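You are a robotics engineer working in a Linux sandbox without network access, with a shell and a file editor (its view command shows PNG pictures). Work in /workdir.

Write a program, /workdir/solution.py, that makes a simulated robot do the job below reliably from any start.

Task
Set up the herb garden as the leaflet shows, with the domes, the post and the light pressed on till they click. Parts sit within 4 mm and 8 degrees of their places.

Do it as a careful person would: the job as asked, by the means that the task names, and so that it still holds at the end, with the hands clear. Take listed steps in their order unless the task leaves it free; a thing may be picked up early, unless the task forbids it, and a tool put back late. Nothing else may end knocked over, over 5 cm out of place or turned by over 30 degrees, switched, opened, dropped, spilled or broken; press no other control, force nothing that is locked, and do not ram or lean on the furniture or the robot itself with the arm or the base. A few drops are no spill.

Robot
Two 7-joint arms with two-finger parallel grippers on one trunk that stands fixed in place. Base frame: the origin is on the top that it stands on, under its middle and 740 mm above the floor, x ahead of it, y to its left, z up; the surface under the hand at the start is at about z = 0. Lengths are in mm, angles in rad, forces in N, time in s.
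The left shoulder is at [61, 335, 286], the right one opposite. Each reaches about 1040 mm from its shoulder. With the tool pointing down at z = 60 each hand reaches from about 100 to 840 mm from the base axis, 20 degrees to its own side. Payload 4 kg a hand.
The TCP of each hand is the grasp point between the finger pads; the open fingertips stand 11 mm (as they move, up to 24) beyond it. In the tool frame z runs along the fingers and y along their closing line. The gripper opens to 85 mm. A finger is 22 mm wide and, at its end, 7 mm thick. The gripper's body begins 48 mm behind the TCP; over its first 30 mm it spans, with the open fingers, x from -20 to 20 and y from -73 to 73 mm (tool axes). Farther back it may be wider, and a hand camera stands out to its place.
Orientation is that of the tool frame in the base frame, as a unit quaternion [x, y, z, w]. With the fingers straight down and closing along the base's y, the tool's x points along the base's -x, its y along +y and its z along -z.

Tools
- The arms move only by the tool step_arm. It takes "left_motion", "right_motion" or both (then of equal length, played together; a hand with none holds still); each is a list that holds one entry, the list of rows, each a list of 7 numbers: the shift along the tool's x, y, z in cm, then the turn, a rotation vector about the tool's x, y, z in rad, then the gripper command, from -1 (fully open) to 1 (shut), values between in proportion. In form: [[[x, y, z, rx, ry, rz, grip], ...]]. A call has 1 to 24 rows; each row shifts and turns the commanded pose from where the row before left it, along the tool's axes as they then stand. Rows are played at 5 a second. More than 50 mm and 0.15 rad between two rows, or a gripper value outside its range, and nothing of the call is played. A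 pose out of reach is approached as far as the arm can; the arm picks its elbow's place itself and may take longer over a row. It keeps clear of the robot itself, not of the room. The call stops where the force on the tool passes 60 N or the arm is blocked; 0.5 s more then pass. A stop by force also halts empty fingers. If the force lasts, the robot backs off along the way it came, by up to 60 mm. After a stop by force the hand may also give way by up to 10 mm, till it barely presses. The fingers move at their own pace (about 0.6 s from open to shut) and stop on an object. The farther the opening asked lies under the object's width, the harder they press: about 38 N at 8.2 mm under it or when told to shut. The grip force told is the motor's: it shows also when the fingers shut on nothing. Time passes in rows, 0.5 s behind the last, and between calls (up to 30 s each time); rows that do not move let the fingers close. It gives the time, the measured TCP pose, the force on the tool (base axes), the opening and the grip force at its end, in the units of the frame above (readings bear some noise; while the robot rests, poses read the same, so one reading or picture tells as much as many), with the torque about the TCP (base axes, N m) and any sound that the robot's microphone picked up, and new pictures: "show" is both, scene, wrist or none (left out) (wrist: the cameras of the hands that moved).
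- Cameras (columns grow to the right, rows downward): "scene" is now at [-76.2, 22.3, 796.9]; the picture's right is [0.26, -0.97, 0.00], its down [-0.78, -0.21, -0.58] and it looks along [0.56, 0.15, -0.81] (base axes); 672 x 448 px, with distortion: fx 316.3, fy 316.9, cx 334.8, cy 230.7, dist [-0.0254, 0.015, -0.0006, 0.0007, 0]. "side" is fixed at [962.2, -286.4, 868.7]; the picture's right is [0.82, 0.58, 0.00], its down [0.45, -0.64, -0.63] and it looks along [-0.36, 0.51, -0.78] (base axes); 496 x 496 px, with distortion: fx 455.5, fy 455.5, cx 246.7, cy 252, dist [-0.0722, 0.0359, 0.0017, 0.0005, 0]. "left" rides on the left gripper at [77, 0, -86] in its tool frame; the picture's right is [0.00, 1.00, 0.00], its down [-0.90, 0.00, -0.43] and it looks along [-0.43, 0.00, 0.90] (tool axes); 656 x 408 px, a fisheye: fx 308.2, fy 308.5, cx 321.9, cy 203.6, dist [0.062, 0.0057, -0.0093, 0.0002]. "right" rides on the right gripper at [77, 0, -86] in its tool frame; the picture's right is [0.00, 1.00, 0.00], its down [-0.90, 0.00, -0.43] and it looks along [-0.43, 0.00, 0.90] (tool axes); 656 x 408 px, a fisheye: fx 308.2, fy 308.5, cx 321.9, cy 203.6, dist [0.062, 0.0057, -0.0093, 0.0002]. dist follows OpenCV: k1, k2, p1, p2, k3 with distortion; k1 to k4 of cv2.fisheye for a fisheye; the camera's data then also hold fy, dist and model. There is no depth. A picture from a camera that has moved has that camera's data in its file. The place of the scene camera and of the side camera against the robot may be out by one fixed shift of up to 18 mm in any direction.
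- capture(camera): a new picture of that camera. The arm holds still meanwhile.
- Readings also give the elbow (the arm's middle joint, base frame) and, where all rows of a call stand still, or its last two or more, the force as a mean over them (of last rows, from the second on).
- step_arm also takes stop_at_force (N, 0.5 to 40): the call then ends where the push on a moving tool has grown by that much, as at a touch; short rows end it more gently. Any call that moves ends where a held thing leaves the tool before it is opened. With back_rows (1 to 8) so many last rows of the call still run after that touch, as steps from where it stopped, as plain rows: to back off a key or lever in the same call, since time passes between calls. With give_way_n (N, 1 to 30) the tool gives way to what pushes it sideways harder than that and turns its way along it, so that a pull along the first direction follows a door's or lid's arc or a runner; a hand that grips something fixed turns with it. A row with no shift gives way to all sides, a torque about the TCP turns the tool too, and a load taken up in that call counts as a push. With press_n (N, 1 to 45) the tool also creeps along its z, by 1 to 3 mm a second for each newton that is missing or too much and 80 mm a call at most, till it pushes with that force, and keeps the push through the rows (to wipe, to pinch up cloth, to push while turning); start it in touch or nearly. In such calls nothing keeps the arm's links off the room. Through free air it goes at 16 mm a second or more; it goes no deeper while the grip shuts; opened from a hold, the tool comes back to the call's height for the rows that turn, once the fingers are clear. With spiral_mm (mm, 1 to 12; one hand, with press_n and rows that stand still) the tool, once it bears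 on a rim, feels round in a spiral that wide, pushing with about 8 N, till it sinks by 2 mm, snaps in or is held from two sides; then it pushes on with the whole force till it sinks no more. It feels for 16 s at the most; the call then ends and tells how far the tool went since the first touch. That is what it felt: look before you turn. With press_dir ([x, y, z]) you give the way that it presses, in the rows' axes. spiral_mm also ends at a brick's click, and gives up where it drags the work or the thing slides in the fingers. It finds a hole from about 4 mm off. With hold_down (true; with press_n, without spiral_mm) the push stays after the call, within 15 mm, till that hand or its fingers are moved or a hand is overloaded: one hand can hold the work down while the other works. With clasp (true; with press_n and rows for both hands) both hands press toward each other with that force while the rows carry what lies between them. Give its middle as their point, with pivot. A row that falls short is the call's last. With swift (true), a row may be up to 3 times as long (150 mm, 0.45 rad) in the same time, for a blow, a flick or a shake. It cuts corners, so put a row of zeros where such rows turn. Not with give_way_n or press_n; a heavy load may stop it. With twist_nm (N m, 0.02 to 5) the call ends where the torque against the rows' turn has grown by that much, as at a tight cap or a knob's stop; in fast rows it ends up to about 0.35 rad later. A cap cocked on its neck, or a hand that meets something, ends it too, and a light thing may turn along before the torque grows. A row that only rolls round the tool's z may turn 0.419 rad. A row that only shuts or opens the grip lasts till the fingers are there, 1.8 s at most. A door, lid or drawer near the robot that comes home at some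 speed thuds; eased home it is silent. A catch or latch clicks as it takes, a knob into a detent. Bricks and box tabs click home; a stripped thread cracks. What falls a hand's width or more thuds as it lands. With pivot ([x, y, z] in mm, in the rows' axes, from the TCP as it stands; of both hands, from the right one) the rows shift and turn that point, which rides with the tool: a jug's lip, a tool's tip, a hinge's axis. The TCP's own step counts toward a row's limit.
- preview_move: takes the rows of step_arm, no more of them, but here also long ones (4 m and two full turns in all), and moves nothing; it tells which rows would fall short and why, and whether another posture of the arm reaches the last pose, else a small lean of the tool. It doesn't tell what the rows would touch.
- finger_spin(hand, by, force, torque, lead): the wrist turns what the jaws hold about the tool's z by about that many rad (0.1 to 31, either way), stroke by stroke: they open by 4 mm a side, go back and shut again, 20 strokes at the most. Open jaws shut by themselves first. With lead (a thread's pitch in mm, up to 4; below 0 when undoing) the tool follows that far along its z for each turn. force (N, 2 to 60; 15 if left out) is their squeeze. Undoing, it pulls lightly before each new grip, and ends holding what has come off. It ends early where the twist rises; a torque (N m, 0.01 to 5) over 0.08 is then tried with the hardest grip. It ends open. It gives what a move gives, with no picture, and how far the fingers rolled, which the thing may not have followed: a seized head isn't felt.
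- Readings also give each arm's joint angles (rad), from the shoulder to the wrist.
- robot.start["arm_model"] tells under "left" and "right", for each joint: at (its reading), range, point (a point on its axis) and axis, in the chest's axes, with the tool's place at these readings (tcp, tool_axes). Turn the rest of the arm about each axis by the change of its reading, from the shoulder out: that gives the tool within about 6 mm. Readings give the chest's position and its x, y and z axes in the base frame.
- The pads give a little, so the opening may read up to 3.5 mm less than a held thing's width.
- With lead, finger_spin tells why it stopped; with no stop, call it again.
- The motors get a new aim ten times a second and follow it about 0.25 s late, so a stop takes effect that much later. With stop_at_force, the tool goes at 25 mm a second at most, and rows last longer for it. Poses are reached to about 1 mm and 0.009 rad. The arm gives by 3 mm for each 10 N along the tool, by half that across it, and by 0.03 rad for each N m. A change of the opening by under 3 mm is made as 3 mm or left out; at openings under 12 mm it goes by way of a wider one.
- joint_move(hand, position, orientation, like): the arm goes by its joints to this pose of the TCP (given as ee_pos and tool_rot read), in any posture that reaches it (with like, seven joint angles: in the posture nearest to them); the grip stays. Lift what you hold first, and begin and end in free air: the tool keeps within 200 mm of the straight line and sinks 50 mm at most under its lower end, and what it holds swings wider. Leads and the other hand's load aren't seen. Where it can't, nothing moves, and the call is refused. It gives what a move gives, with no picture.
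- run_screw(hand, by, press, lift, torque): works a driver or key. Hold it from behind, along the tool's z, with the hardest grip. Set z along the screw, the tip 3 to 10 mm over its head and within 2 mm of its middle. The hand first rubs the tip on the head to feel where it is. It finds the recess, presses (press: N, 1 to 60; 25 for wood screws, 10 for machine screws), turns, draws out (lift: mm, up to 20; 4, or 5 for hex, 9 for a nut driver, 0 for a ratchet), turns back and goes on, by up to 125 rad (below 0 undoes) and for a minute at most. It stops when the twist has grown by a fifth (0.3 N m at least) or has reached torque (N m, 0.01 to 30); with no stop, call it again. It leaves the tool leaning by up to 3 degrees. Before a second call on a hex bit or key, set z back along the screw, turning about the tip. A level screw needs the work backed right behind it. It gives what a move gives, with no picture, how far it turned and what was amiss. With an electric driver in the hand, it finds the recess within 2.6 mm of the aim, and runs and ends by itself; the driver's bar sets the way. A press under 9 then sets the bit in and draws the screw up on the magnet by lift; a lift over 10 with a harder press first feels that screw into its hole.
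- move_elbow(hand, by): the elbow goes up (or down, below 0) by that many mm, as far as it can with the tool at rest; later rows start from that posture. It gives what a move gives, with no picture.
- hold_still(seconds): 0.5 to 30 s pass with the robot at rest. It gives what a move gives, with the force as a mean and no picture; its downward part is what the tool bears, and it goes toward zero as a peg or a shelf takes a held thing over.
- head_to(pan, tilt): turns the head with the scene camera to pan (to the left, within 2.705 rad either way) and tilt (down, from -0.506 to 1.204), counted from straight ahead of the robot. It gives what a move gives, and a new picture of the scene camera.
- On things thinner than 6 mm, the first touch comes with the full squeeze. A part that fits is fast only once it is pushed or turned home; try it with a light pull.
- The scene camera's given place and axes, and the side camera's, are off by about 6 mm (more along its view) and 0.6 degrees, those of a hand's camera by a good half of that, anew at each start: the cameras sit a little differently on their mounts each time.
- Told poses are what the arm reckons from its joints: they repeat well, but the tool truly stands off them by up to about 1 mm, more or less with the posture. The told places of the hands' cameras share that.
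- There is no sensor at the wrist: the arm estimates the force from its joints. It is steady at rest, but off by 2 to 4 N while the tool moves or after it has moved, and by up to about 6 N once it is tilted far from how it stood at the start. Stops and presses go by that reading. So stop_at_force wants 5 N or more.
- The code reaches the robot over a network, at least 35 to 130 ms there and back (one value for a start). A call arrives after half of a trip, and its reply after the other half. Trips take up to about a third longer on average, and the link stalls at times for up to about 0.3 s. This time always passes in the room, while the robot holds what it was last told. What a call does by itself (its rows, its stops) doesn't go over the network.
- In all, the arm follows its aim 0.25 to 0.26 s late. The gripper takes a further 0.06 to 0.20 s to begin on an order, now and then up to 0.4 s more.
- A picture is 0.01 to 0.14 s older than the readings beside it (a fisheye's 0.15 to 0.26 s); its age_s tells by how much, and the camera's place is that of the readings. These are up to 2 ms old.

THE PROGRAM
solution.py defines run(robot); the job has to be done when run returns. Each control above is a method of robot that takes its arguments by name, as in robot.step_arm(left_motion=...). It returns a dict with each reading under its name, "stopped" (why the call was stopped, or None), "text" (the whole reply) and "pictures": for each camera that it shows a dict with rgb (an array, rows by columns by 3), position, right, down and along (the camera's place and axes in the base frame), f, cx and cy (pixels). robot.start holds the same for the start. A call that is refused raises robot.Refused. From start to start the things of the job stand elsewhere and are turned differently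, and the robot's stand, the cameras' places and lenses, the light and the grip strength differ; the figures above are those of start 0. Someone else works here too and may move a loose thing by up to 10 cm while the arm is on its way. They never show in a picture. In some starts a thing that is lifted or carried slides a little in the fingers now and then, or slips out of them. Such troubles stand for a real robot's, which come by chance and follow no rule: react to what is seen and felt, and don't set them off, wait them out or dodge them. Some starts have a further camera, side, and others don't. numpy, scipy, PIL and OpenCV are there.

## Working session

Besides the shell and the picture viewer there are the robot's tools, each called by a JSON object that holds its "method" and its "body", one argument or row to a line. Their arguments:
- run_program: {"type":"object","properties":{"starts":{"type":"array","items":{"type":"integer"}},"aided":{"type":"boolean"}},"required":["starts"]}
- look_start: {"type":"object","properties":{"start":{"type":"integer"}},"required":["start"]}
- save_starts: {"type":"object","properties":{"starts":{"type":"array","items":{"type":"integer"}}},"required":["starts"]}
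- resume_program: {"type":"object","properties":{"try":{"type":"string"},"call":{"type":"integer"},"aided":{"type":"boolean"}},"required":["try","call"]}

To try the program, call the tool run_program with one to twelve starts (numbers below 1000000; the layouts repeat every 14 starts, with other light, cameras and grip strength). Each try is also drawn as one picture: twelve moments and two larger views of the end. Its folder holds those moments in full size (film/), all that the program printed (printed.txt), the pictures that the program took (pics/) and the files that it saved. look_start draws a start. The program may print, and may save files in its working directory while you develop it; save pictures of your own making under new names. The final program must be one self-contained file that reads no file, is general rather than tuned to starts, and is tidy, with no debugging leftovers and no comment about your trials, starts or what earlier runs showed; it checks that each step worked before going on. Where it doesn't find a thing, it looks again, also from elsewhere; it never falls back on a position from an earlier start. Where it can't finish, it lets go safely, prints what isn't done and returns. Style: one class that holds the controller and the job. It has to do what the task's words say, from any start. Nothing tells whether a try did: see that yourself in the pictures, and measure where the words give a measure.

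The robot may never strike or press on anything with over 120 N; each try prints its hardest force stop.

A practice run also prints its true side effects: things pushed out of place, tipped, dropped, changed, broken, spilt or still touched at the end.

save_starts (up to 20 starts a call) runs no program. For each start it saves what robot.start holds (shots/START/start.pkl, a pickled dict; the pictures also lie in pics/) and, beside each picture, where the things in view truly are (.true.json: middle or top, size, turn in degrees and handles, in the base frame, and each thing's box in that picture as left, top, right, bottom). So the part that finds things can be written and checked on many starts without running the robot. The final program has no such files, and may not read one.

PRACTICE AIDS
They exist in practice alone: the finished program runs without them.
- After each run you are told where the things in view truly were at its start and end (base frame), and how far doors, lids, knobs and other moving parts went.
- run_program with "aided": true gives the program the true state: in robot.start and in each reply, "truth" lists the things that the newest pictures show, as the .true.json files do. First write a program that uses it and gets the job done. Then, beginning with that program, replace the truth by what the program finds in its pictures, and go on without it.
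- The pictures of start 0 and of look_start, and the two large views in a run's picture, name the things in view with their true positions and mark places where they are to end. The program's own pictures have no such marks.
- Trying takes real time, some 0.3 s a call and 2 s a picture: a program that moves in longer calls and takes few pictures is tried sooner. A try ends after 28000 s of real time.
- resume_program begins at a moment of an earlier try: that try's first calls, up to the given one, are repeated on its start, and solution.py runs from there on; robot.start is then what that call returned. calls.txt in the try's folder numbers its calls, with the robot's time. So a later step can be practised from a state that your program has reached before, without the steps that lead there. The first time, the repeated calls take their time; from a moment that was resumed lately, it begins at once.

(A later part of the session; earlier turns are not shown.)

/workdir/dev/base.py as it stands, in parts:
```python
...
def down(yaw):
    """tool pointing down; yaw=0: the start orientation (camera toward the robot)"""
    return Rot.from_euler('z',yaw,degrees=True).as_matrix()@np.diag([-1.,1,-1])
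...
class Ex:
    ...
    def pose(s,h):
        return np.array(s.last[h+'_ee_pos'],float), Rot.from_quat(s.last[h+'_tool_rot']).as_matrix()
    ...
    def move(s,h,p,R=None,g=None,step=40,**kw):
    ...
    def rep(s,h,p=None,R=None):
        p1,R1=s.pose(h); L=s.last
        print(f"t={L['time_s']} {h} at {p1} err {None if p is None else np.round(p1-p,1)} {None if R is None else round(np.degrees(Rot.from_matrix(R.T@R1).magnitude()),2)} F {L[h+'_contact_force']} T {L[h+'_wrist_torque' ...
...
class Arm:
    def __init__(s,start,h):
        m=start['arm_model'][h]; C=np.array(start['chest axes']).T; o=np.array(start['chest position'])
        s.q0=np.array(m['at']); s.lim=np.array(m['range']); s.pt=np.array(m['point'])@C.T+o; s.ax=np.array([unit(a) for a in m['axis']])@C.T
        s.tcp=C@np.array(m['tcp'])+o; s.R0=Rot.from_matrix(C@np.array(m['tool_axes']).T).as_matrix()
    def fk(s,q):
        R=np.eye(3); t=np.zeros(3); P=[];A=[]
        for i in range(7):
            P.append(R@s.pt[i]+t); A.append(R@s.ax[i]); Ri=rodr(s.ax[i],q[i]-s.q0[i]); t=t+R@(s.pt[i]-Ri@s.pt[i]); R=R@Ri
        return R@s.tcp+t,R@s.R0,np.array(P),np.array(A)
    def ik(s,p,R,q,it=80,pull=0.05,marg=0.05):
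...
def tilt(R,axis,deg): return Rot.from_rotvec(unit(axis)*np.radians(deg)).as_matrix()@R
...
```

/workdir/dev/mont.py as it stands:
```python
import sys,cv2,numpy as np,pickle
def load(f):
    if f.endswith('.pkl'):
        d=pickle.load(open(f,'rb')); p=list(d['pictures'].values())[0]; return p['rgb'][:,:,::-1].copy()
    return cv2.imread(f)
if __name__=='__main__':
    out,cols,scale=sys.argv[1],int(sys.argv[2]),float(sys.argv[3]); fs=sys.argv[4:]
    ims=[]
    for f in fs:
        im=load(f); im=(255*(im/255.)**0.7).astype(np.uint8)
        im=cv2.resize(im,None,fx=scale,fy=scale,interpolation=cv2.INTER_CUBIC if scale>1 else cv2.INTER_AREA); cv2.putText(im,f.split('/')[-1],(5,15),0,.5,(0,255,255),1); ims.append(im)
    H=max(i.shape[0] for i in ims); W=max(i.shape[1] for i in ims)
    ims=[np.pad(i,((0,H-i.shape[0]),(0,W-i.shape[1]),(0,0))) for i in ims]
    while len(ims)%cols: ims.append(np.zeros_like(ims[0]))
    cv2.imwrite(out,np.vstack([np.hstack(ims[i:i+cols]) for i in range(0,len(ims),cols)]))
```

View /workdir/v/a.png

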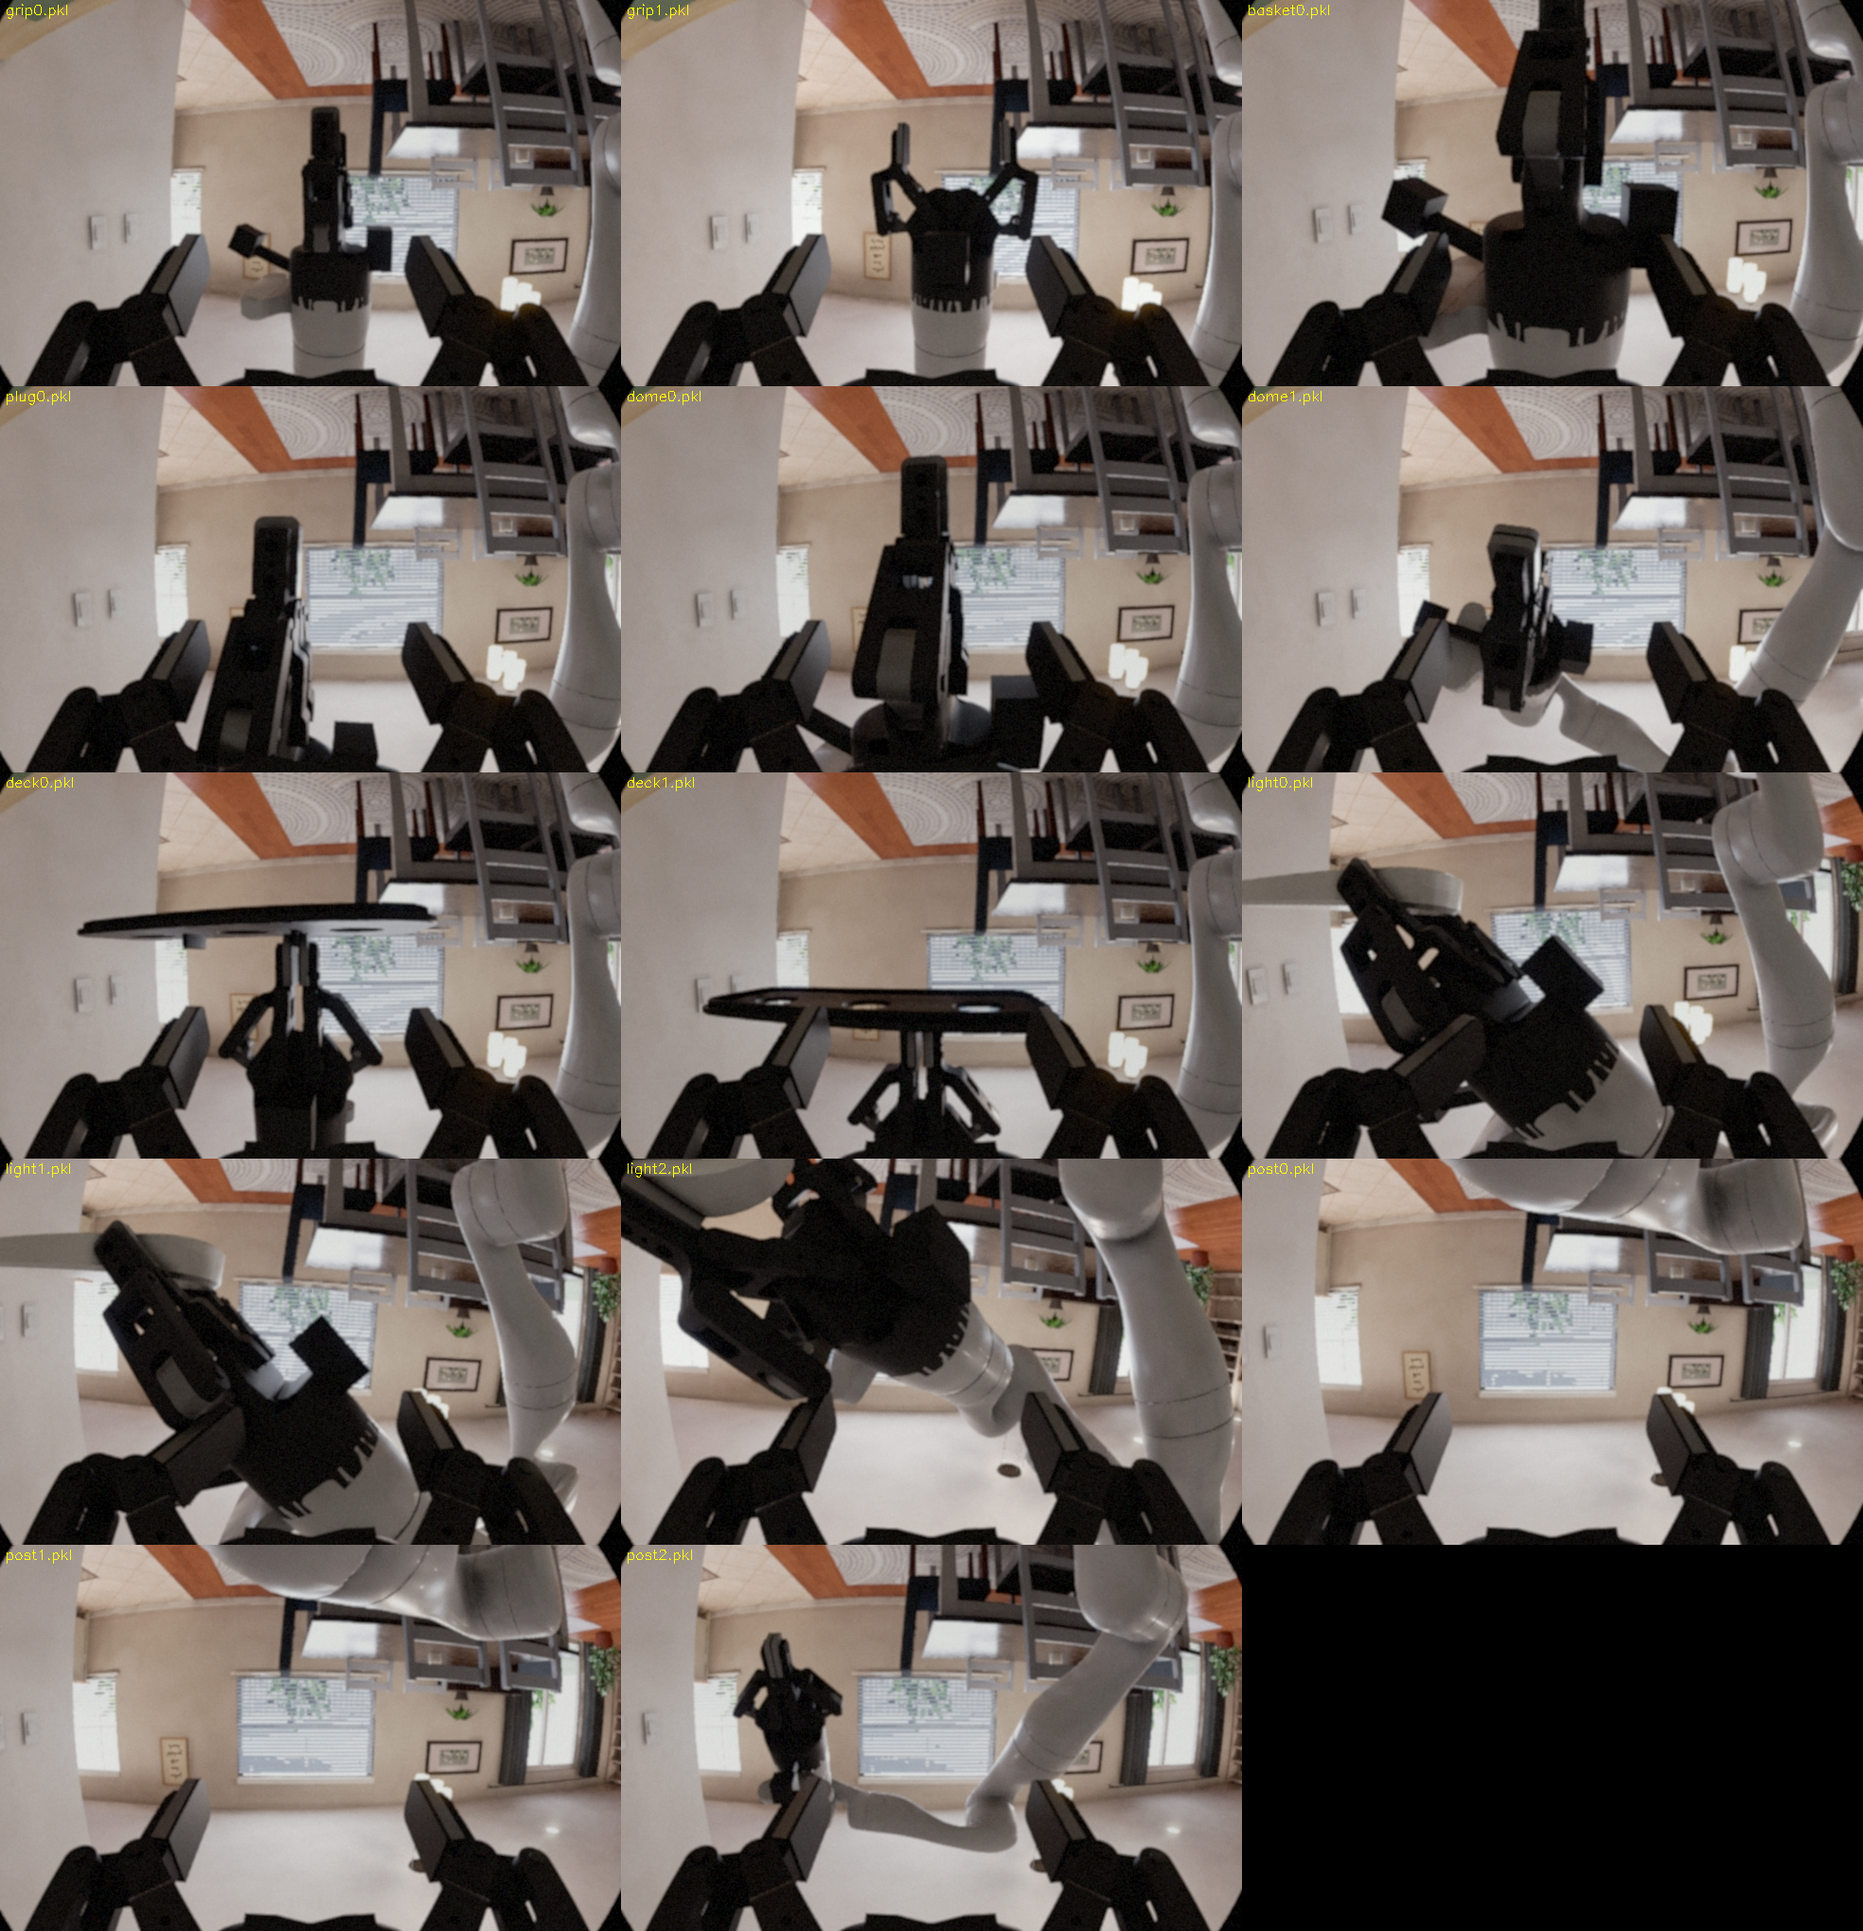

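```bash
cd /workdir; R=runs/005_start0; grep -E "^t=" $R/printed.txt | sed -E 's/ T \[[^]]*\]//; s/ q \[[^]]*\]//; s/stop None \{\}//' | cut -c1-150 | awk 'NR>=8 && NR<=18 || NR>=26 && NR<=32'; echo; grep -E "^t=(16[0-9])" $R/printed.txt | sed -E 's/ T \[[^]]*\]//; s/stop None \{\}//' | cut -c1-200 | head -9;  python3 dev/mont.py v/a.png 2 1 $R/grip{0,1}.pkl $R/{deck,light}_own.pkl
```

```text
t=29.8 left at [370.2 245.6 175.7] err [13.2 45.6 48.9] 28.82 F [-0.7, 0.4, 0.4] w 70.3 0.0 
t=30.6 left at [370.1 245.6 175.7] err [13.1 45.6 98.9] 28.96 F [-0.4, 0.3, 0.2] w 70.3 0.2 
t=31.4 left at [370.1 245.6 175.7] err [13.1 45.6 98.9] 28.96 F [-0.4, 0.3, 0.1] w 70.3 0.1 
t=32.6 left at [370.1 245.6 175.6] err [13.1 45.6 98.8] 28.96 F [-0.5, 0.3, 0.1] w 0.0 30.1 
t=33.4 left at [370.1 245.6 175.6] err [13.1 45.6 98.8] 28.96 F [-0.4, 0.3, 0.1] w 0.0 30.3 
t=34.8 left at [362.7 207.9 218.2] err [ 5.7  7.9 -8.6] 7.67 F [15.8, 22.5, -21.9] w 0.0 29.7 
t=34.8 left at [362.7 207.9 218.2] err [ -37.3  -12.1 -151.8] 7.67 F [15.8, 22.5, -21.9] w 0.0 29.7 
t=36.0 left at [372.3 212.7 267.5] err [ -27.7   -7.3 -102.5] 5.01 F [0.8, 1.5, -0.4] w 0.0 0.0 stop stopped in row 3 (left hand): the force on the to
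t=36.0 left at [372.3 212.7 267.5] err [15.3 12.7 67.5] 5.01 F [0.8, 1.5, -0.4] w 0.0 0.0 stop stopped in row 3 (left hand): the force on the tool pas
t=37.2 left at [376.9 206.4 225.1] err [ 19.9   6.4 128.3] 4.71 F [6.1, 1.5, 35.5] w 0.0 0.0 
t=38.0 left at [376.9 206.5 224.8] err [ 19.9   6.5 147.5] 4.85 F [6.0, 1.7, 35.3] w 0.0 0.1 
t=44.9 left at [377.5 206.4 224.3] err [ 93.5  95.4 145.8] 4.81 F [4.8, 2.6, 35.0] w 0.0 30.4 
t=45.6 left at [377.5 206.3 224.3] err [ 93.5  95.3 145.8] 4.83 F [4.8, 2.6, 35.0] w 0.0 31.1 
t=46.4 left at [377.5 206.4 224.3] err [93.5 95.4 -4.2] 4.83 F [4.8, 2.7, 34.9] w 0.0 30.4 
t=46.4 left at [377.5 206.4 224.3] err [ -22.5  -13.6 -145.7] 4.83 F [4.8, 2.7, 34.9] w 0.0 30.4 
t=47.9 left at [397.7 215.4 350. ] err [ -2.3  -4.6 -20. ] 3.94 F [-0.3, 0.0, -0.1] w 0.0 30.7 
t=47.9 left at [397.7 215.4 350. ] err [113.7 104.4 150. ] 3.94 F [-0.3, 0.0, -0.1] w 0.0 30.7 
t=49.3 left at [370.  180.8 278.1] err [ 86.   69.8 179.6] 3.42 F [21.7, 14.1, 38.1] w 0.0 30.7 

t=161.7 left at [159.1 122.8  73.1] err [ 0.1 -2.2 -2.9] 0.18 F [0.2, -0.4, 0.0] w 55.1 0.1 q [0.632, 1.401, -1.363, 1.871, -2.286, -1.826, -0.904] 
t=162.8 left at [159.6 125.6  31. ] err [0.6 0.6 5. ] 0.83 F [0.2, 1.2, 15.1] w 55.9 2.1 q [0.658, 1.426, -1.246, 1.878, -2.22, -1.731, -0.874] 
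t=164.2 left at [160.1 125.   28.5] err [1.1 0.  2.5] 1.11 F [0.4, 4.6, 20.5] w 65.7 3.8 q [0.661, 1.428, -1.236, 1.871, -2.218, -1.728, -0.874] 
t=165.5 left at [157.6 120.8  32.7] err [-1.4 -4.2  6.7] 0.59 F [-4.8, -2.8, 40.5] w 42.6 32.8 q [0.668, 1.422, -1.244, 1.862, -2.229, -1.735, -0.859] 
t=166.3 left at [157.8 120.9  32.8] err [-1.2 -4.1  6.8] 0.52 F [-5.0, -9.7, 58.3] w 42.2 30.6 q [0.667, 1.419, -1.244, 1.864, -2.229, -1.731, -0.857] 
t=167.7 left at [158.8 122.6  92.4] err [ -0.2  -2.4 -83.6] 0.72 F [0.6, -0.4, -1.2] w 0.0 29.6 q [0.621, 1.401, -1.44, 1.876, -2.306, -1.878, -0.949] stop stopped in row 3 (left hand): the held thing
t=167.7 left at [158.8 122.6  92.4] err [-241.2 -127.4 -327.6] 119.61 F [0.6, -0.4, -1.2] w 0.0 29.6 q [0.621, 1.401, -1.44, 1.876, -2.306, -1.878, -0.949] stop stopped in row 3 (left hand): the held 
t=169.3 left at [181.4 134.7 123.8] err [-218.6 -115.3 -296.2] 108.35 F [-0.9, 0.2, 0.0] w 0.0 29.9 q [0.511, 1.485, -1.726, 1.957, -2.288, -2.039, -0.93] 
t=169.3 left at [181.4 134.7 123.8] err [-218.6 -115.3 -296.2] 90.62 F [-0.9, 0.2, 0.0] w 0.0 29.9 q [0.511, 1.485, -1.726, 1.957, -2.288, -2.039, -0.93] 
```

View /workdir/v/a.png

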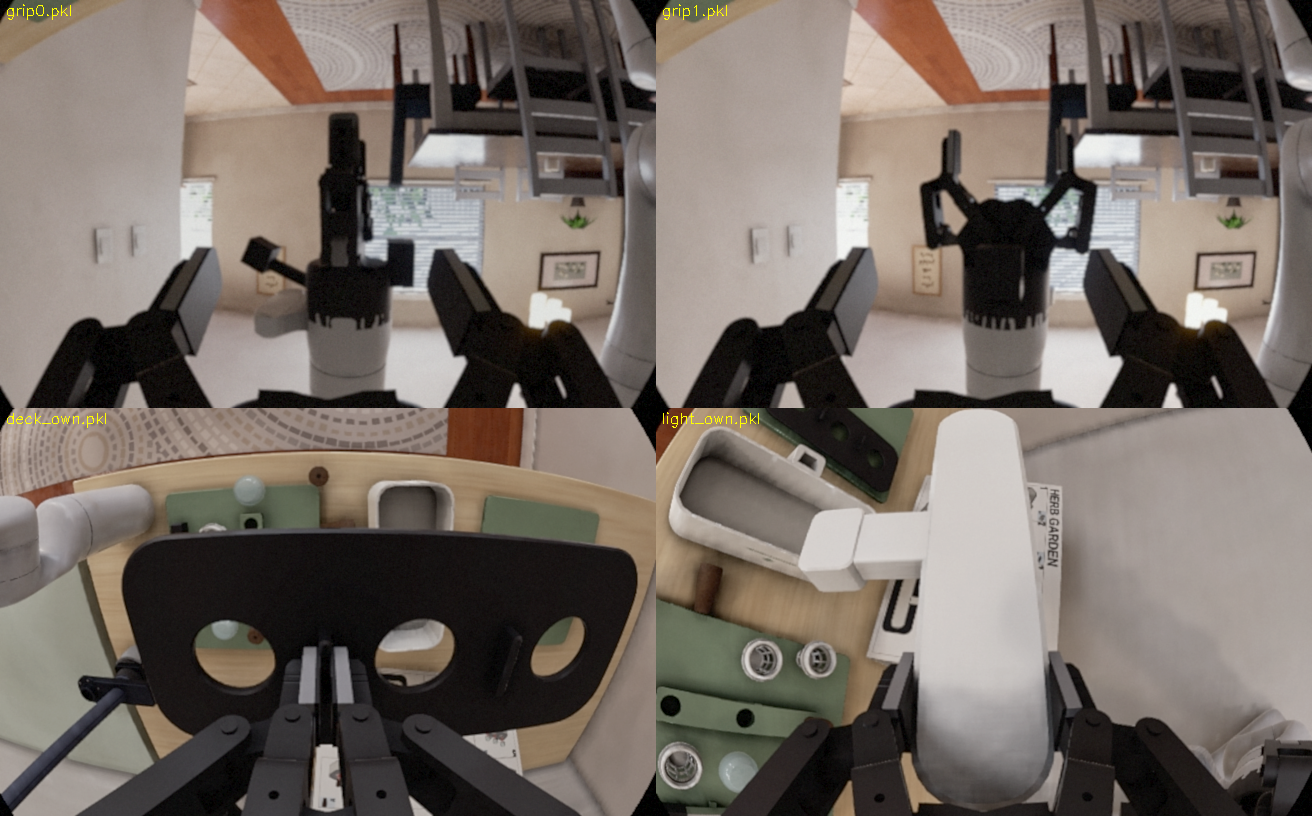

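```bash
cd /workdir; cat > dev/meas.py <<'EOF'
import numpy as np, cv2, pickle, glob
from scipy.spatial.transform import Rotation as Rot
from scipy.ndimage import map_coordinates, gaussian_filter1d
from scipy.optimize import least_squares
def load(f):
    d=pickle.load(open(f,'rb')); return list(d['pictures'].values())[0]
def campose(p,m):
    C=np.column_stack([p['right'],p['down'],p['along']]); u,_,vt=np.linalg.svd(C); C=u@vt
    return p['position']+C@m[:3], C@Rot.from_rotvec(m[3:6]).as_matrix()
def proj(p,m,P):
    o,C=campose(p,m); X=(P-o)@C; r=np.hypot(X[...,0],X[...,1]); th=np.arctan2(r,X[...,2]); k=p['dist']; t2=th*th
    td=th*(1+t2*(k[0]+t2*(k[1]+t2*(k[2]+t2*k[3]))))/np.maximum(r,1e-9)
    return np.stack([p['cx']+p['f']*td*X[...,0],p['cy']+p['fy']*td*X[...,1]],-1)
def ortho(p,m,o,ax,ay,nx,ny,s):
    """image of the plane through o spanned by ax (right), ay (down); s mm/px"""
    u,v=np.meshgrid((np.arange(nx)-nx/2)*s,(np.arange(ny)-ny/2)*s)
    P=np.array(o,float)+u[...,None]*np.array(ax,float)+v[...,None]*np.array(ay,float); uv=proj(p,m,P).astype(np.float32)
    im=cv2.remap(p['rgb'][:,:,::-1].copy(),uv[...,0],uv[...,1],cv2.INTER_CUBIC)
    return (255*(im/255.)**0.7).astype(np.uint8)
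def grid(im,s,step=10):
    im=im.copy(); ny,nx=im.shape[:2]
    for k in range(-40,41):
        x=int(round(nx/2+k*step/s)); y=int(round(ny/2+k*step/s))
        if 0<=x<nx: cv2.line(im,(x,0),(x,6),(0,255,255)); cv2.putText(im,str(k*step),(x-8,18),0,.33,(0,255,255))
        if 0<=y<ny: cv2.line(im,(0,y),(6,y),(0,255,255)); cv2.putText(im,str(k*step),(8,y+4),0,.33,(0,255,255))
        for j in range(-40,41):
            y=int(round(ny/2+j*step/s))
            if 0<=x<nx and 0<=y<ny: cv2.circle(im,(x,y),1,(0,0,255),-1)
    return im
def rrect(l,w,r,n=30,na=8):
    out=[]
    for k,(sx,sy) in enumerate([(1,1),(-1,1),(-1,-1),(1,-1)]):
        a=np.pi/2*(k+np.linspace(0,1,na)); c=np.array([sx*(l/2-r),sy*(w/2-r)]); arc=c+r*np.c_[np.cos(a),np.sin(a)]
        out.append(arc)
    res=[]
    for k in range(4):
        res+= [out[k], np.linspace(out[k][-1],out[(k+1)%4][0],n+2)[1:-1]]
    return np.vstack(res)
def circ(r,n=40):
    a=np.linspace(0,2*np.pi,n,endpoint=False); return r*np.c_[np.cos(a),np.sin(a)]
def poly(pts,n=8):
    pts=np.array(pts,float); return np.vstack([np.linspace(pts[i],pts[(i+1)%len(pts)],n+2)[1:-1] for i in range(len(pts))])
def place(xy,x,y,yaw,z):
    c,s=np.cos(np.radians(yaw)),np.sin(np.radians(yaw)); return np.c_[xy@np.array([[c,s],[-s,c]])+[x,y],np.full(len(xy),z)]
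def fingermask(uv):
    u,v=uv.T; return (v>245)&((u<235)|(u>415))|(v>385)
def find(p,uv,n,L):
    t=np.arange(-L-2,L+2.01,.5); S=uv[:,None]+t[None,:,None]*n[:,None]
    im=np.log(p['rgb'].astype(float)+12) if False else p['rgb'].astype(float)
    pr=np.stack([map_coordinates(im[...,c],[S[...,1],S[...,0]],order=1,mode='nearest') for c in range(3)],-1)
    g=np.linalg.norm(gaussian_filter1d(pr,1.5,axis=1,order=1),axis=-1); g[:,:4]=0; g[:,-4:]=0
    i=np.argmax(g*np.exp(-.5*(t/L)**2),1); k=np.arange(len(i)); i=np.clip(i,1,len(t)-2)
    a,b,c=g[k,i-1],g[k,i],g[k,i+1]; d=np.clip(.5*(a-c)/np.minimum(a-2*b+c,-1e-6),-1,1)
    return t[i]+.5*d,b
def fit(pics,curves,P0,fixed=(),Ls=(10,6,3,2,2),verbose=True):
    """curves(P,i)-> list of closed 3d curves seen in picture i"""
    P=dict(P0); keys=[k for k in P if k not in fixed]
    M=lambda P:np.array([P[k] for k in('mx','my','mz')]+[np.radians(P[k]) for k in('ra','rb','rc')])
    for L in Ls:
        obs=[]
        for i,p in pics.items():
            for j,c in enumerate(curves(P,i)):
                c,ok0=c if isinstance(c,tuple) else (c,True)
                uv=proj(p,M(P),c); t=np.roll(uv,-1,0)-np.roll(uv,1,0); n=np.c_[t[:,1],-t[:,0]]/np.linalg.norm(t,axis=1)[:,None]
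                d,g=find(p,uv,n,L); ok=ok0&(g>1.0)&(uv[:,0]>15)&(uv[:,0]<640)&(uv[:,1]>6)&~fingermask(uv)
                obs.append((i,j,ok,(uv+d[:,None]*n)[ok],n[ok]))
        def res(x):
            Q=dict(P); Q.update(zip(keys,x)); cs={i:curves(Q,i) for i in pics}
            g=lambda c:c[0] if isinstance(c,tuple) else c
            return np.concatenate([((proj(pics[i],M(Q),g(cs[i][j])[ok])-e)*n).sum(1) for i,j,ok,e,n in obs])
        r=least_squares(res,[P[k] for k in keys],loss='cauchy',f_scale=max(.3,L/6),x_scale='jac',max_nfev=15); P.update(zip(keys,r.x))
    if verbose:
        print({k:round(float(P[k]),2) for k in keys}); k=0; out={}
        for i,j,ok,e,n in obs:
            f=r.fun[k:k+ok.sum()]; k+=ok.sum(); out.setdefault(i,[]).append(round(float(np.median(np.abs(f))),2) if len(f) else None)
        print(out)
    return P,M(P)
EOF
cat > dev/m1.py <<'EOF'
from meas import *
pics={i:load(f'/workdir/runs/004_start0/c{i:02d}.pkl') for i in range(15)}
pics.update({20+i:load(f'/workdir/runs/003_start0/top{i}.pkl') for i in range(5)})
P0=dict(mx=0,my=0,mz=0,ra=0,rb=0,rc=0,dx=743,dy=197,dyaw=-91,dl=270,dw=116,dr=26,dz=19,pitch=76,hr=19,
  bx=263,by=201,byaw=180,rx=-21,rp=90,rr=11,rz=24)
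def curves(P,i):
    out=[]
    if i in(2,3,5,6,7,8,23):
        out.append(place(rrect(P['dl'],P['dw'],P['dr']),P['dx'],P['dy'],P['dyaw'],P['dz']))
    if i in(5,6,7,8,23):
        for k in(-1,0,1): out.append(place(circ(P['hr'])+[k*P['pitch'],0],P['dx'],P['dy'],P['dyaw'],P['dz']))
    if i in(9,10,14,20,21,4):
        for k in(-1,0): out.append(place(circ(P['rr'])+[P['rx'],k*P['rp']],P['bx'],P['by'],P['byaw'],P['rz']))
    return out
use={i:pics[i] for i in(2,3,5,6,7,8,23,9,10,14,20,21,4)}
P,m=fit(use,curves,P0,fixed=('rx',),Ls=(12,10,6,3,2,2))
np.save('/workdir/dev/mount0.npy',m)
EOF
cd dev; time python3 m1.py
```

```text
{'mx': -0.01, 'my': -1.71, 'mz': -1.04, 'ra': 0.11, 'rb': -0.37, 'rc': 0.12, 'dx': 740.87, 'dy': 194.82, 'dyaw': -90.59, 'dl': 296.45, 'dw': 128.61, 'dr': 49.88, 'dz': 8.88, 'pitch': 88.86, 'hr': 20.64, 'bx': 264.39, 'by': 198.83, 'byaw': 179.8, 'rp': 89.85, 'rr': 11.91, 'rz': 22.81}
{2: [1.51], 3: [0.18], 5: [0.38, 1.32, 1.06, 1.14], 6: [0.75, 1.88, 1.75, 1.25], 7: [0.39, 1.6, 1.04, 1.27], 8: [0.31, None, 1.62, None], 23: [0.51, 0.36, 0.74, 0.99], 9: [0.14, 0.38], 10: [None, 0.17], 14: [0.17, 0.11], 20: [0.13, 0.23], 21: [0.76, 0.7], 4: [0.28, None]}
real	0m5.873s
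user	0m10.966s
sys	0m0.131s
```

```bash
cd /workdir/dev; cat > m2.py <<'EOF'
from meas import *
pics={i:load(f'/workdir/runs/004_start0/c{i:02d}.pkl') for i in range(15)}
pics.update({20+i:load(f'/workdir/runs/003_start0/top{i}.pkl') for i in range(5)})
m=np.array([0,-1.7,-1,.002,-.006,.002])
def ax(yaw): 
    c,s=np.cos(np.radians(yaw)),np.sin(np.radians(yaw)); return [c,s,0],[s,-c,0]
a=grid(ortho(pics[5],m,[743,197,19],*ax(-91),1200,560,.25),.25)
b=grid(ortho(pics[0],m,[552-16,225-.8,78],*ax(-87),1200,800,.25),.25)
cv2.imwrite('../v/a.png',np.vstack([a,b[:680]]))
EOF
python3 m2.py
```

```text
(no output)
```

View /workdir/v/a.png

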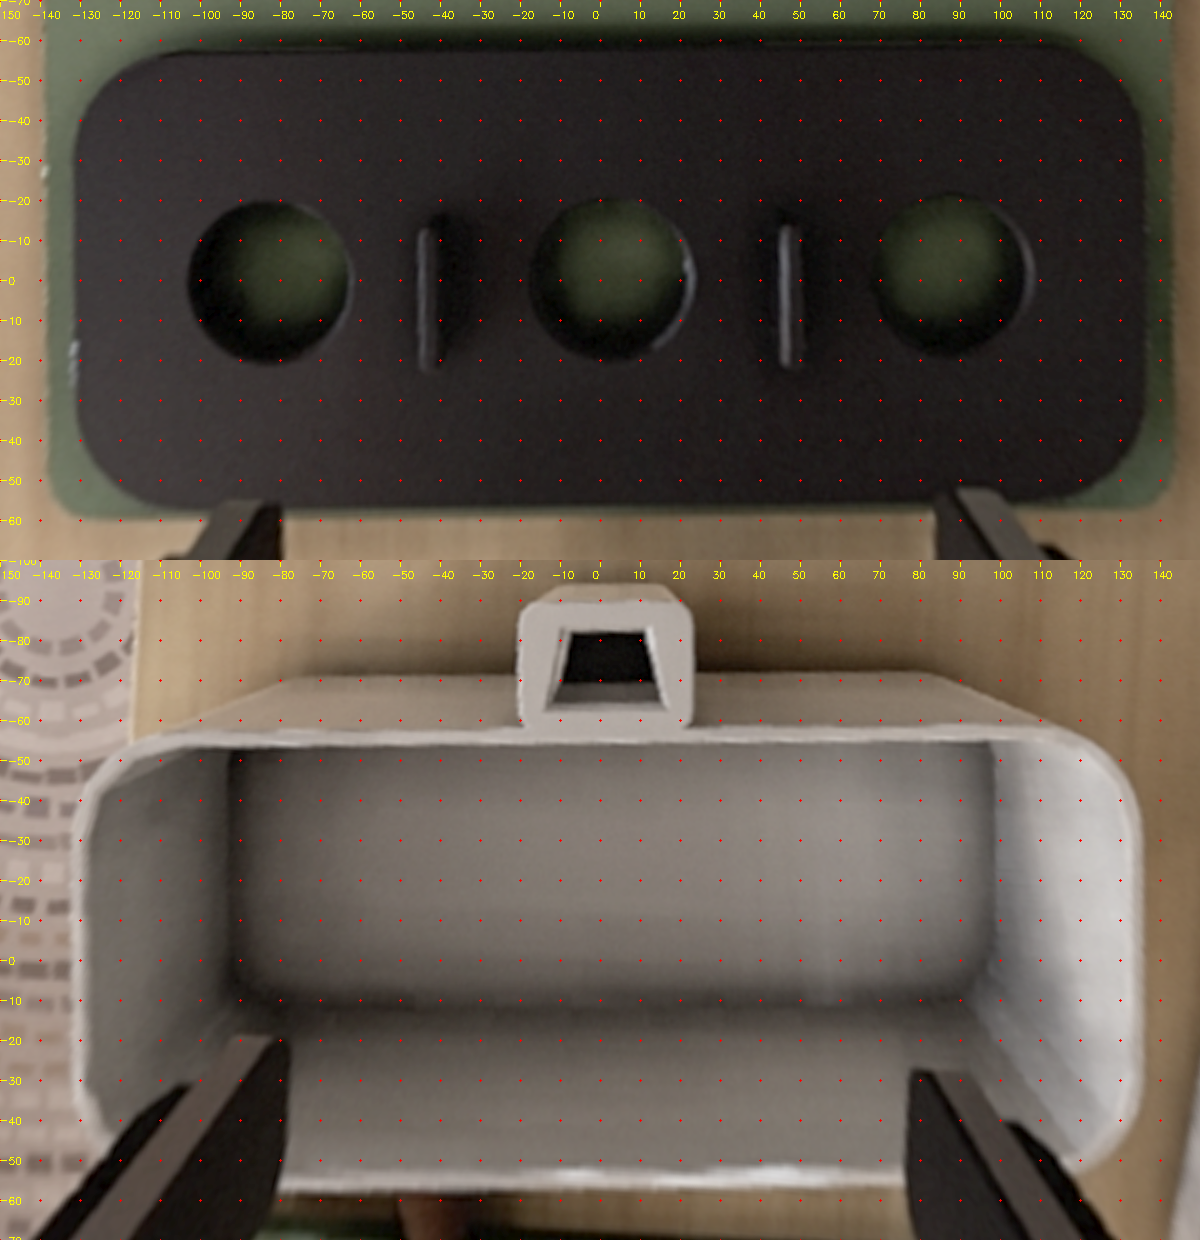

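```bash
cd /workdir/dev; cat > m1.py <<'EOF'
from meas import *
pics={i:load(f'/workdir/runs/004_start0/c{i:02d}.pkl') for i in range(15)}
pics.update({20+i:load(f'/workdir/runs/003_start0/top{i}.pkl') for i in range(5)})
P0=dict(mx=0,my=-1.5,mz=-1,ra=0.1,rb=-.3,rc=0.1,dx=743,dy=195,dyaw=-91,dl=270,dw=116,dr=29,dz=18,pitch=86,hr=20.3,
  bx=264,by=199,byaw=180,rx=-21,rp=90,rr=11.9,rz=23.5,tx=536,ty=222.5,tyaw=-87,ux=554,uy=159.5,uyaw=-86,tl=270,tw=116,tr=29,tz=78,sw=44,sy=90,sz=78,h0=63,h1=83,w0=15,w1=11,bl=260,bw=300,br=12,bz=10)
def curves(P,i):
    out=[]
    o=campose(pics[i],np.zeros(6))[0]
    def far(c,keep=-1):
        t=np.roll(c,-1,0)-np.roll(c,1,0); n=np.c_[t[:,1],-t[:,0],0*t[:,0]]; return c,keep*((o-c)*n).sum(1)>0
    if i in(2,3,5,6,7,8,23):
        out.append(far(place(rrect(P['dl'],P['dw'],P['dr']),P['dx'],P['dy'],P['dyaw'],P['dz'])))
    if i in(5,6,7,8,23):
        for k in(-1,0,1): out.append(place(circ(P['hr'])+[k*P['pitch'],0],P['dx'],P['dy'],P['dyaw'],P['dz']))
    if i in(9,10,14,20,21,4):
        for k in(-1,0): out.append(place(circ(P['rr'])+[P['rx'],k*P['rp']],P['bx'],P['by'],P['byaw'],P['rz']))
    if i in(9,10,11,12,13,14,20,21):
        out.append(far(place(rrect(P['bl'],P['bw'],P['br']),P['bx'],P['by'],P['byaw'],P['bz'])))
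    if i in(0,22,1,2,3):
        T=(P['tx'],P['ty'],P['tyaw']) if i in (0,22) else (P['ux'],P['uy'],P['uyaw'])
        out.append(far(place(rrect(P['tl'],P['tw'],P['tr']),*T,P['tz'])))
        c,ok=far(place(rrect(P['sw'],P['sy']-50,5,6,3)+[0,(P['sy']+50)/2],*T,P['sz'])); out.append((c,ok&((rrect(P['sw'],P['sy']-50,5,6,3)[:,1])>-5)))
        out.append(far(place(poly([(P['w0'],P['h0']),(P['w1'],P['h1']),(-P['w1'],P['h1']),(-P['w0'],P['h0'])]),*T,P['sz']),1))
    return out
P,m=fit(pics,curves,P0,fixed=(),Ls=(6,5,4,3,2,2))
np.save('/workdir/dev/mount0.npy',m)
EOF
time python3 m1.py
```

```text
{'mx': 0.54, 'my': -0.58, 'mz': -2.43, 'ra': 0.19, 'rb': -0.47, 'rc': 0.22, 'dx': 743.62, 'dy': 194.99, 'dyaw': -90.56, 'dl': 266.0, 'dw': 115.17, 'dr': 28.4, 'dz': 22.0, 'pitch': 84.32, 'hr': 19.97, 'bx': 262.76, 'by': 198.64, 'byaw': 179.66, 'rx': -22.43, 'rp': 89.79, 'rr': 11.91, 'rz': 24.6, 'tx': 535.26, 'ty': 220.93, 'tyaw': -86.63, 'ux': 553.97, 'uy': 158.34, 'uyaw': -86.55, 'tl': 267.65, 'tw': 116.43, 'tr': 27.84, 'tz': 77.54, 'sw': 41.39, 'sy': 90.36, 'sz': 78.41, 'h0': 63.51, 'h1': 82.94, 'w0': 16.32, 'w1': 11.77, 'bl': 259.99, 'bw': 300.18, 'br': 11.66, 'bz': 8.68}
{0: [0.16, 0.47, 0.21], 1: [0.18, 0.18, 0.12], 2: [0.1, 0.29, 0.26, 0.53], 3: [0.85, 0.25, 0.18, 0.32], 4: [0.13, None], 5: [0.53, 0.47, 0.89, 0.79], 6: [0.29, 0.24, 0.52, 0.68], 7: [0.15, 1.32, 1.17, 0.81], 8: [0.26, 1.26, 0.4, 0.62], 9: [0.16, 0.51, 0.76], 10: [None, 0.34, 0.43], 11: [0.17], 12: [0.28], 13: [0.87], 14: [0.17, 0.13, 0.51], 20: [0.17, 0.38, 0.4], 21: [0.85, 0.68, 0.92], 22: [0.19, 0.3, 0.57], 23: [0.28, 0.66, 1.04, 0.76]}
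real	0m23.900s
user	0m30.895s
sys	0m0.056s
```

```bash
cd /workdir/dev; cat > ba.py <<'EOF'
from meas import *
import sys
from scipy.sparse import lil_matrix
pics=[load(f'/workdir/runs/004_start0/c{i:02d}.pkl') for i in range(15)]+[load(f'/workdir/runs/003_start0/top{i}.pkl') for i in range(5)]+[load(f'/workdir/runs/003_start0/leaf{i}.pkl') for i in range(3)]
m0=np.load('mount0.npy')
def rays(p,m,uv,f=1,k1=0):
    K=np.array([[p['f']*f,0,p['cx']],[0,p['fy']*f,p['cy']],[0,0,1]]); xy=(uv-K[:2,2])/[K[0,0],K[1,1]]; td=np.linalg.norm(xy,axis=1); k=p['dist']+[k1,0,0,0]; th=td.copy()
    for _ in range(10): t2=th*th; th=td/(1+t2*(k[0]+t2*(k[1]+t2*(k[2]+t2*k[3]))))
    o,C=campose(p,m); return o,np.c_[xy/td[:,None]*np.sin(th)[:,None],np.cos(th)]@C.T
sift=cv2.SIFT_create(contrastThreshold=0.015); F=[]
for p in pics:
    g=cv2.cvtColor(p['rgb'],cv2.COLOR_RGB2GRAY); k,d=sift.detectAndCompute(g,None); uv=np.array([x.pt for x in k])-0.25; ok=~fingermask(uv); F.append((uv[ok],d[ok]))
bf=cv2.BFMatcher(); pairs=[]
def epi(i,j,a,b,mi,mj,f=1,k1=0):
    o1,r1=rays(pics[i],mi,a,f,k1); o2,r2=rays(pics[j],mj,b,f,k1); t=(o2-o1)/np.linalg.norm(o2-o1)
    n1=np.cross(t,r1); n2=np.cross(t,r2); return 308*(n1*r2).sum(1)/np.sqrt((n1**2).sum(1)+(n2**2).sum(1))
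for i in range(len(pics)):
    for j in range(i):
        if np.linalg.norm(pics[i]['position']-pics[j]['position'])<30: continue
        ms=[a for a,b in bf.knnMatch(F[i][1],F[j][1],k=2) if a.distance<.7*b.distance]
        if len(ms)<8: continue
        a=F[i][0][[x.queryIdx for x in ms]]; b=F[j][0][[x.trainIdx for x in ms]]; ok=np.abs(epi(i,j,a,b,m0,m0))<3
        if ok.sum()>=8: pairs.append((i,j,a[ok],b[ok]))
print(len(pairs),sum(len(p[2]) for p in pairs))
S=np.array([1,1,1,np.pi/180,np.pi/180,np.pi/180])
def res(x,free):
    m=x[:6]*S; f,k1=(1+x[6]/100,x[7]/100) if free else (1,0)
    return np.concatenate([epi(i,j,a,b,m,m,f,k1) for i,j,a,b in pairs])
for free in (0,1):
    r=least_squares(res,np.r_[m0/S,0,0],loss='cauchy',f_scale=.4,args=(free,)); print(np.round(r.x,2),np.median(np.abs(r.fun)))
    k=0; per={}
    for i,j,a,b in pairs:
        e=r.fun[k:k+len(a)]; k+=len(a); per.setdefault(i,[]).extend(e); per.setdefault(j,[]).extend(e)
    print({i:round(float(np.median(np.abs(v))),2) for i,v in sorted(per.items())})
EOF
time python3 ba.py
```

```text
112 11130
[-0.72 -2.34 -1.32  0.1  -0.16  0.2   0.    0.  ] 0.20031064074273566
{0: 0.1, 1: 0.18, 2: 0.15, 3: 1.12, 4: 0.24, 5: 0.18, 6: 0.22, 8: 0.27, 9: 0.17, 10: 0.24, 11: 0.2, 12: 0.22, 14: 0.18, 15: 0.37, 16: 0.16, 17: 0.16, 18: 0.2, 19: 0.67, 20: 0.52, 21: 0.49, 22: 0.54}
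[-0.67 -2.91 -0.09  0.03 -0.17  0.19 -0.11 -0.16] 0.19528436338089467
{0: 0.11, 1: 0.18, 2: 0.15, 3: 0.99, 4: 0.2, 5: 0.18, 6: 0.23, 8: 0.28, 9: 0.17, 10: 0.22, 11: 0.2, 12: 0.22, 14: 0.16, 15: 0.37, 16: 0.16, 17: 0.15, 18: 0.2, 19: 0.68, 20: 0.51, 21: 0.48, 22: 0.53}
real	0m9.073s
user	0m13.697s
sys	0m0.236s
```

```bash
cd /workdir/dev; cat >> ba.py <<'EOF'
N=len(pics)
def res2(x):
    m=x[:6]*S; D=x[6:].reshape(N,6)
    return np.concatenate([epi(i,j,a[:60],b[:60],m+D[i]*S,m+D[j]*S) for i,j,a,b in pairs]+[(D*[.3,.3,.3,3,3,3]).ravel()])
rows=sum(len(a[:60]) for i,j,a,b in pairs); Sp=lil_matrix((rows+6*N,6+6*N)); k=0
for i,j,a,b in pairs:
    n=len(a[:60]); Sp[k:k+n,:6]=1; Sp[k:k+n,6+6*i:12+6*i]=1; Sp[k:k+n,6+6*j:12+6*j]=1; k+=n
for i in range(6*N): Sp[k+i,6+i]=1
r=least_squares(res2,np.r_[r.x[:6],np.zeros(6*N)],loss='soft_l1',f_scale=.4,jac_sparsity=Sp,max_nfev=25)
print(np.round(r.x[:6],2),np.median(np.abs(r.fun)))
for i in range(N): print(i,np.round(r.x[6+6*i:12+6*i],2))
EOF
time python3 ba.py | tail -24; grep -E "^t=" ../runs/004_start0/printed.txt | sed -n '13,18p' | cut -c1-200
```

```text
[-0.41 -0.28 -3.56  0.11 -0.27  0.28] 0.08061552943568767
0 [ 0.11 -0.58 -1.27 -0.01  0.05 -0.01]
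1 [ 0.6  -0.58 -0.76  0.    0.07  0.06]
2 [ 3.06  1.02 -0.74  0.03  0.03  0.07]
3 [-0.89  3.83  2.87 -0.15 -0.44 -0.03]
4 [ 0.01 -0.9   0.36  0.07 -0.01  0.15]
5 [-0.32 -0.18 -0.83  0.05  0.06  0.02]
6 [-0.18  0.25 -0.24 -0.01  0.02  0.01]
7 [0. 0. 0. 0. 0. 0.]
8 [-0.85 -0.23  0.92  0.06  0.   -0.03]
9 [-0.46  0.49 -2.3   0.    0.05  0.04]
10 [-1.24 -0.32  1.09  0.   -0.04  0.02]
11 [-0.49  0.43 -0.03 -0.01 -0.03  0.  ]
12 [ 1.06 -1.1   4.52  0.12 -0.14 -0.06]
13 [0. 0. 0. 0. 0. 0.]
14 [-0.75  0.26 -0.86 -0.01 -0.02  0.03]
15 [ 1.26  0.01  1.63 -0.1  -0.17 -0.05]
16 [ 0.34 -0.39  2.79 -0.08 -0.07 -0.04]
17 [ 0.31 -2.01 -0.2  -0.09  0.01 -0.04]
18 [ 1.15  1.41 -2.16  0.23  0.02  0.03]
19 [-0.48  0.37 -0.55  0.01  0.04  0.23]
20 [-0.41  0.04  0.2   0.09  0.36 -0.12]
21 [-0.01  0.05  0.07  0.01  0.07 -0.14]
22 [ 0.08 -0.39 -0.93 -0.32 -0.03 -0.05]
t=23.2 left at [560.8 224.6 170.9] err [ 0.8 -0.4  0.9] 0.51 F [-1.0, 0.8, 0.3] T [-0.19, -0.17, -0.11] w 85.1 0.0 q [0.014, 0.623, -0.318, 1.477, 0.211, 1.072, 1.187] stop None {}
t=24.0 left at [560.5 224.7 170.7] err [-0.3  0.1 -0.2] 0.16 F [-1.0, 0.7, 0.2] T [-0.19, -0.15, -0.13] w 85.1 0.0 q [0.014, 0.623, -0.318, 1.478, 0.211, 1.072, 1.187] stop None {}
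t=32.6 left at [560.2 224.6 169.3] err [ 0.2 -0.4 -0.7] 0.11 F [-0.9, 0.0, 0.1] T [-0.01, -0.22, -0.03] w 85.1 0.0 q [0.496, 0.627, 0.482, 1.497, -0.312, 1.096, -1.518] stop None {}
t=33.3 left at [560.  225.8 170.4] err [0.  0.8 0.4] 0.16 F [-0.2, -0.5, -0.4] T [0.0, -0.29, -0.06] w 85.1 0.0 q [0.494, 0.625, 0.483, 1.497, -0.312, 1.096, -1.517] stop None {}
t=34.1 left at [560.1 224.5 170.2] err [ 0.1 -0.5  0.2] 0.11 F [0.0, 0.4, 0.2] T [-0.08, -0.12, -0.09] w 85.1 0.0 q [0.496, 0.627, 0.483, 1.496, -0.312, 1.098, -1.518] stop None {}
t=34.9 left at [560.1 224.6 170.1] err [ 0.   0.1 -0.1] 0.0 F [0.0, 0.5, 0.2] T [-0.08, -0.13, -0.11] w 85.1 0.0 q [0.496, 0.627, 0.483, 1.496, -0.312, 1.098, -1.518] stop None {}
real	0m57.111s
user	1m1.816s
sys	0m0.192s
```

```bash
cd /workdir; cat > dev/e4.py <<'EOF'
def run(robot):
    e=Ex(robot); arm=Arm(robot.start,'left')
    e.move('right',[330,-100,400]); e.move('right',[300,-250,420])
    log=[]
    cmd=list(e.pose('left'))
    def go(p,R,qg):
        q0=np.array(e.last['left_joint angles'])
        n=int(np.ceil(np.abs(qg-q0).max()/0.085))+1
        poses=[arm.fk(q0+(qg-q0)*k/n)[:2] for k in range(1,n)]+[(p,R)]
        rows=[]
        for P,Q in poses:
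            rows+=e.rows(cmd[0],cmd[1],P,Q,-1,step=48,astep=.148); cmd[:]=P,Q
        for i in range(0,len(rows),24):
            qa=e.last['left_joint angles']; pa=e.pose('left')
            e.last=robot.step_arm(left_motion=[rows[i:i+24]]); log.append((qa,pa,rows[i:i+24],e.last['left_joint angles'],e.last['time_s']))
        e.rep('left',p,R); print('   plan',np.round(qg,2))
        if np.linalg.norm(e.pose('left')[0]-p)>3: cmd[:]=e.pose('left')
    V=[(450,250,230,180,0),(450,250,230,120,0),(450,250,230,60,0),(450,200,230,240,0),(450,200,230,300,0),(300,200,230,300,0),(300,200,230,240,-15),(300,200,230,180,0),(300,200,230,120,15),(300,200,230,60,0),
       (300,150,200,180,-30),(450,150,300,180,-30),(600,200,250,180,0),(600,200,250,100,0),(600,200,250,260,0),(700,200,230,180,-10),(800,200,230,180,-35),(560,120,280,270,15),(450,80,280,270,15),(450,250,230,180,0)]
    for i,(x,y,z,yaw,t) in enumerate(V):
        R=down(yaw); R=tilt(R,R[:,1],-t) if t else R; p=np.array([x,y,z],float)
        q,err=arm.ik(p,R,[0.3,0.4,0,1.4,0,1.3,np.radians(180-yaw)])
        go(p,R,q)
        t0=time.time(); time.sleep(.5); t1=time.time()-t0
        r=robot.capture(camera='left'); r['q']=e.last['left_joint angles']; r['pose']=e.pose('left'); pickle.dump(r,open(f'k{i:02d}.pkl','wb'))
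        if i==0:
            print('slept',t1); robot.hold_still(seconds=1); r=robot.capture(camera='left'); pickle.dump(r,open(f'again.pkl','wb'))
    pickle.dump((log,robot.start['arm_model']),open('log.pk','wb'))
EOF
cat dev/base.py dev/e4.py > solution.py
```

```text
(no output)
```

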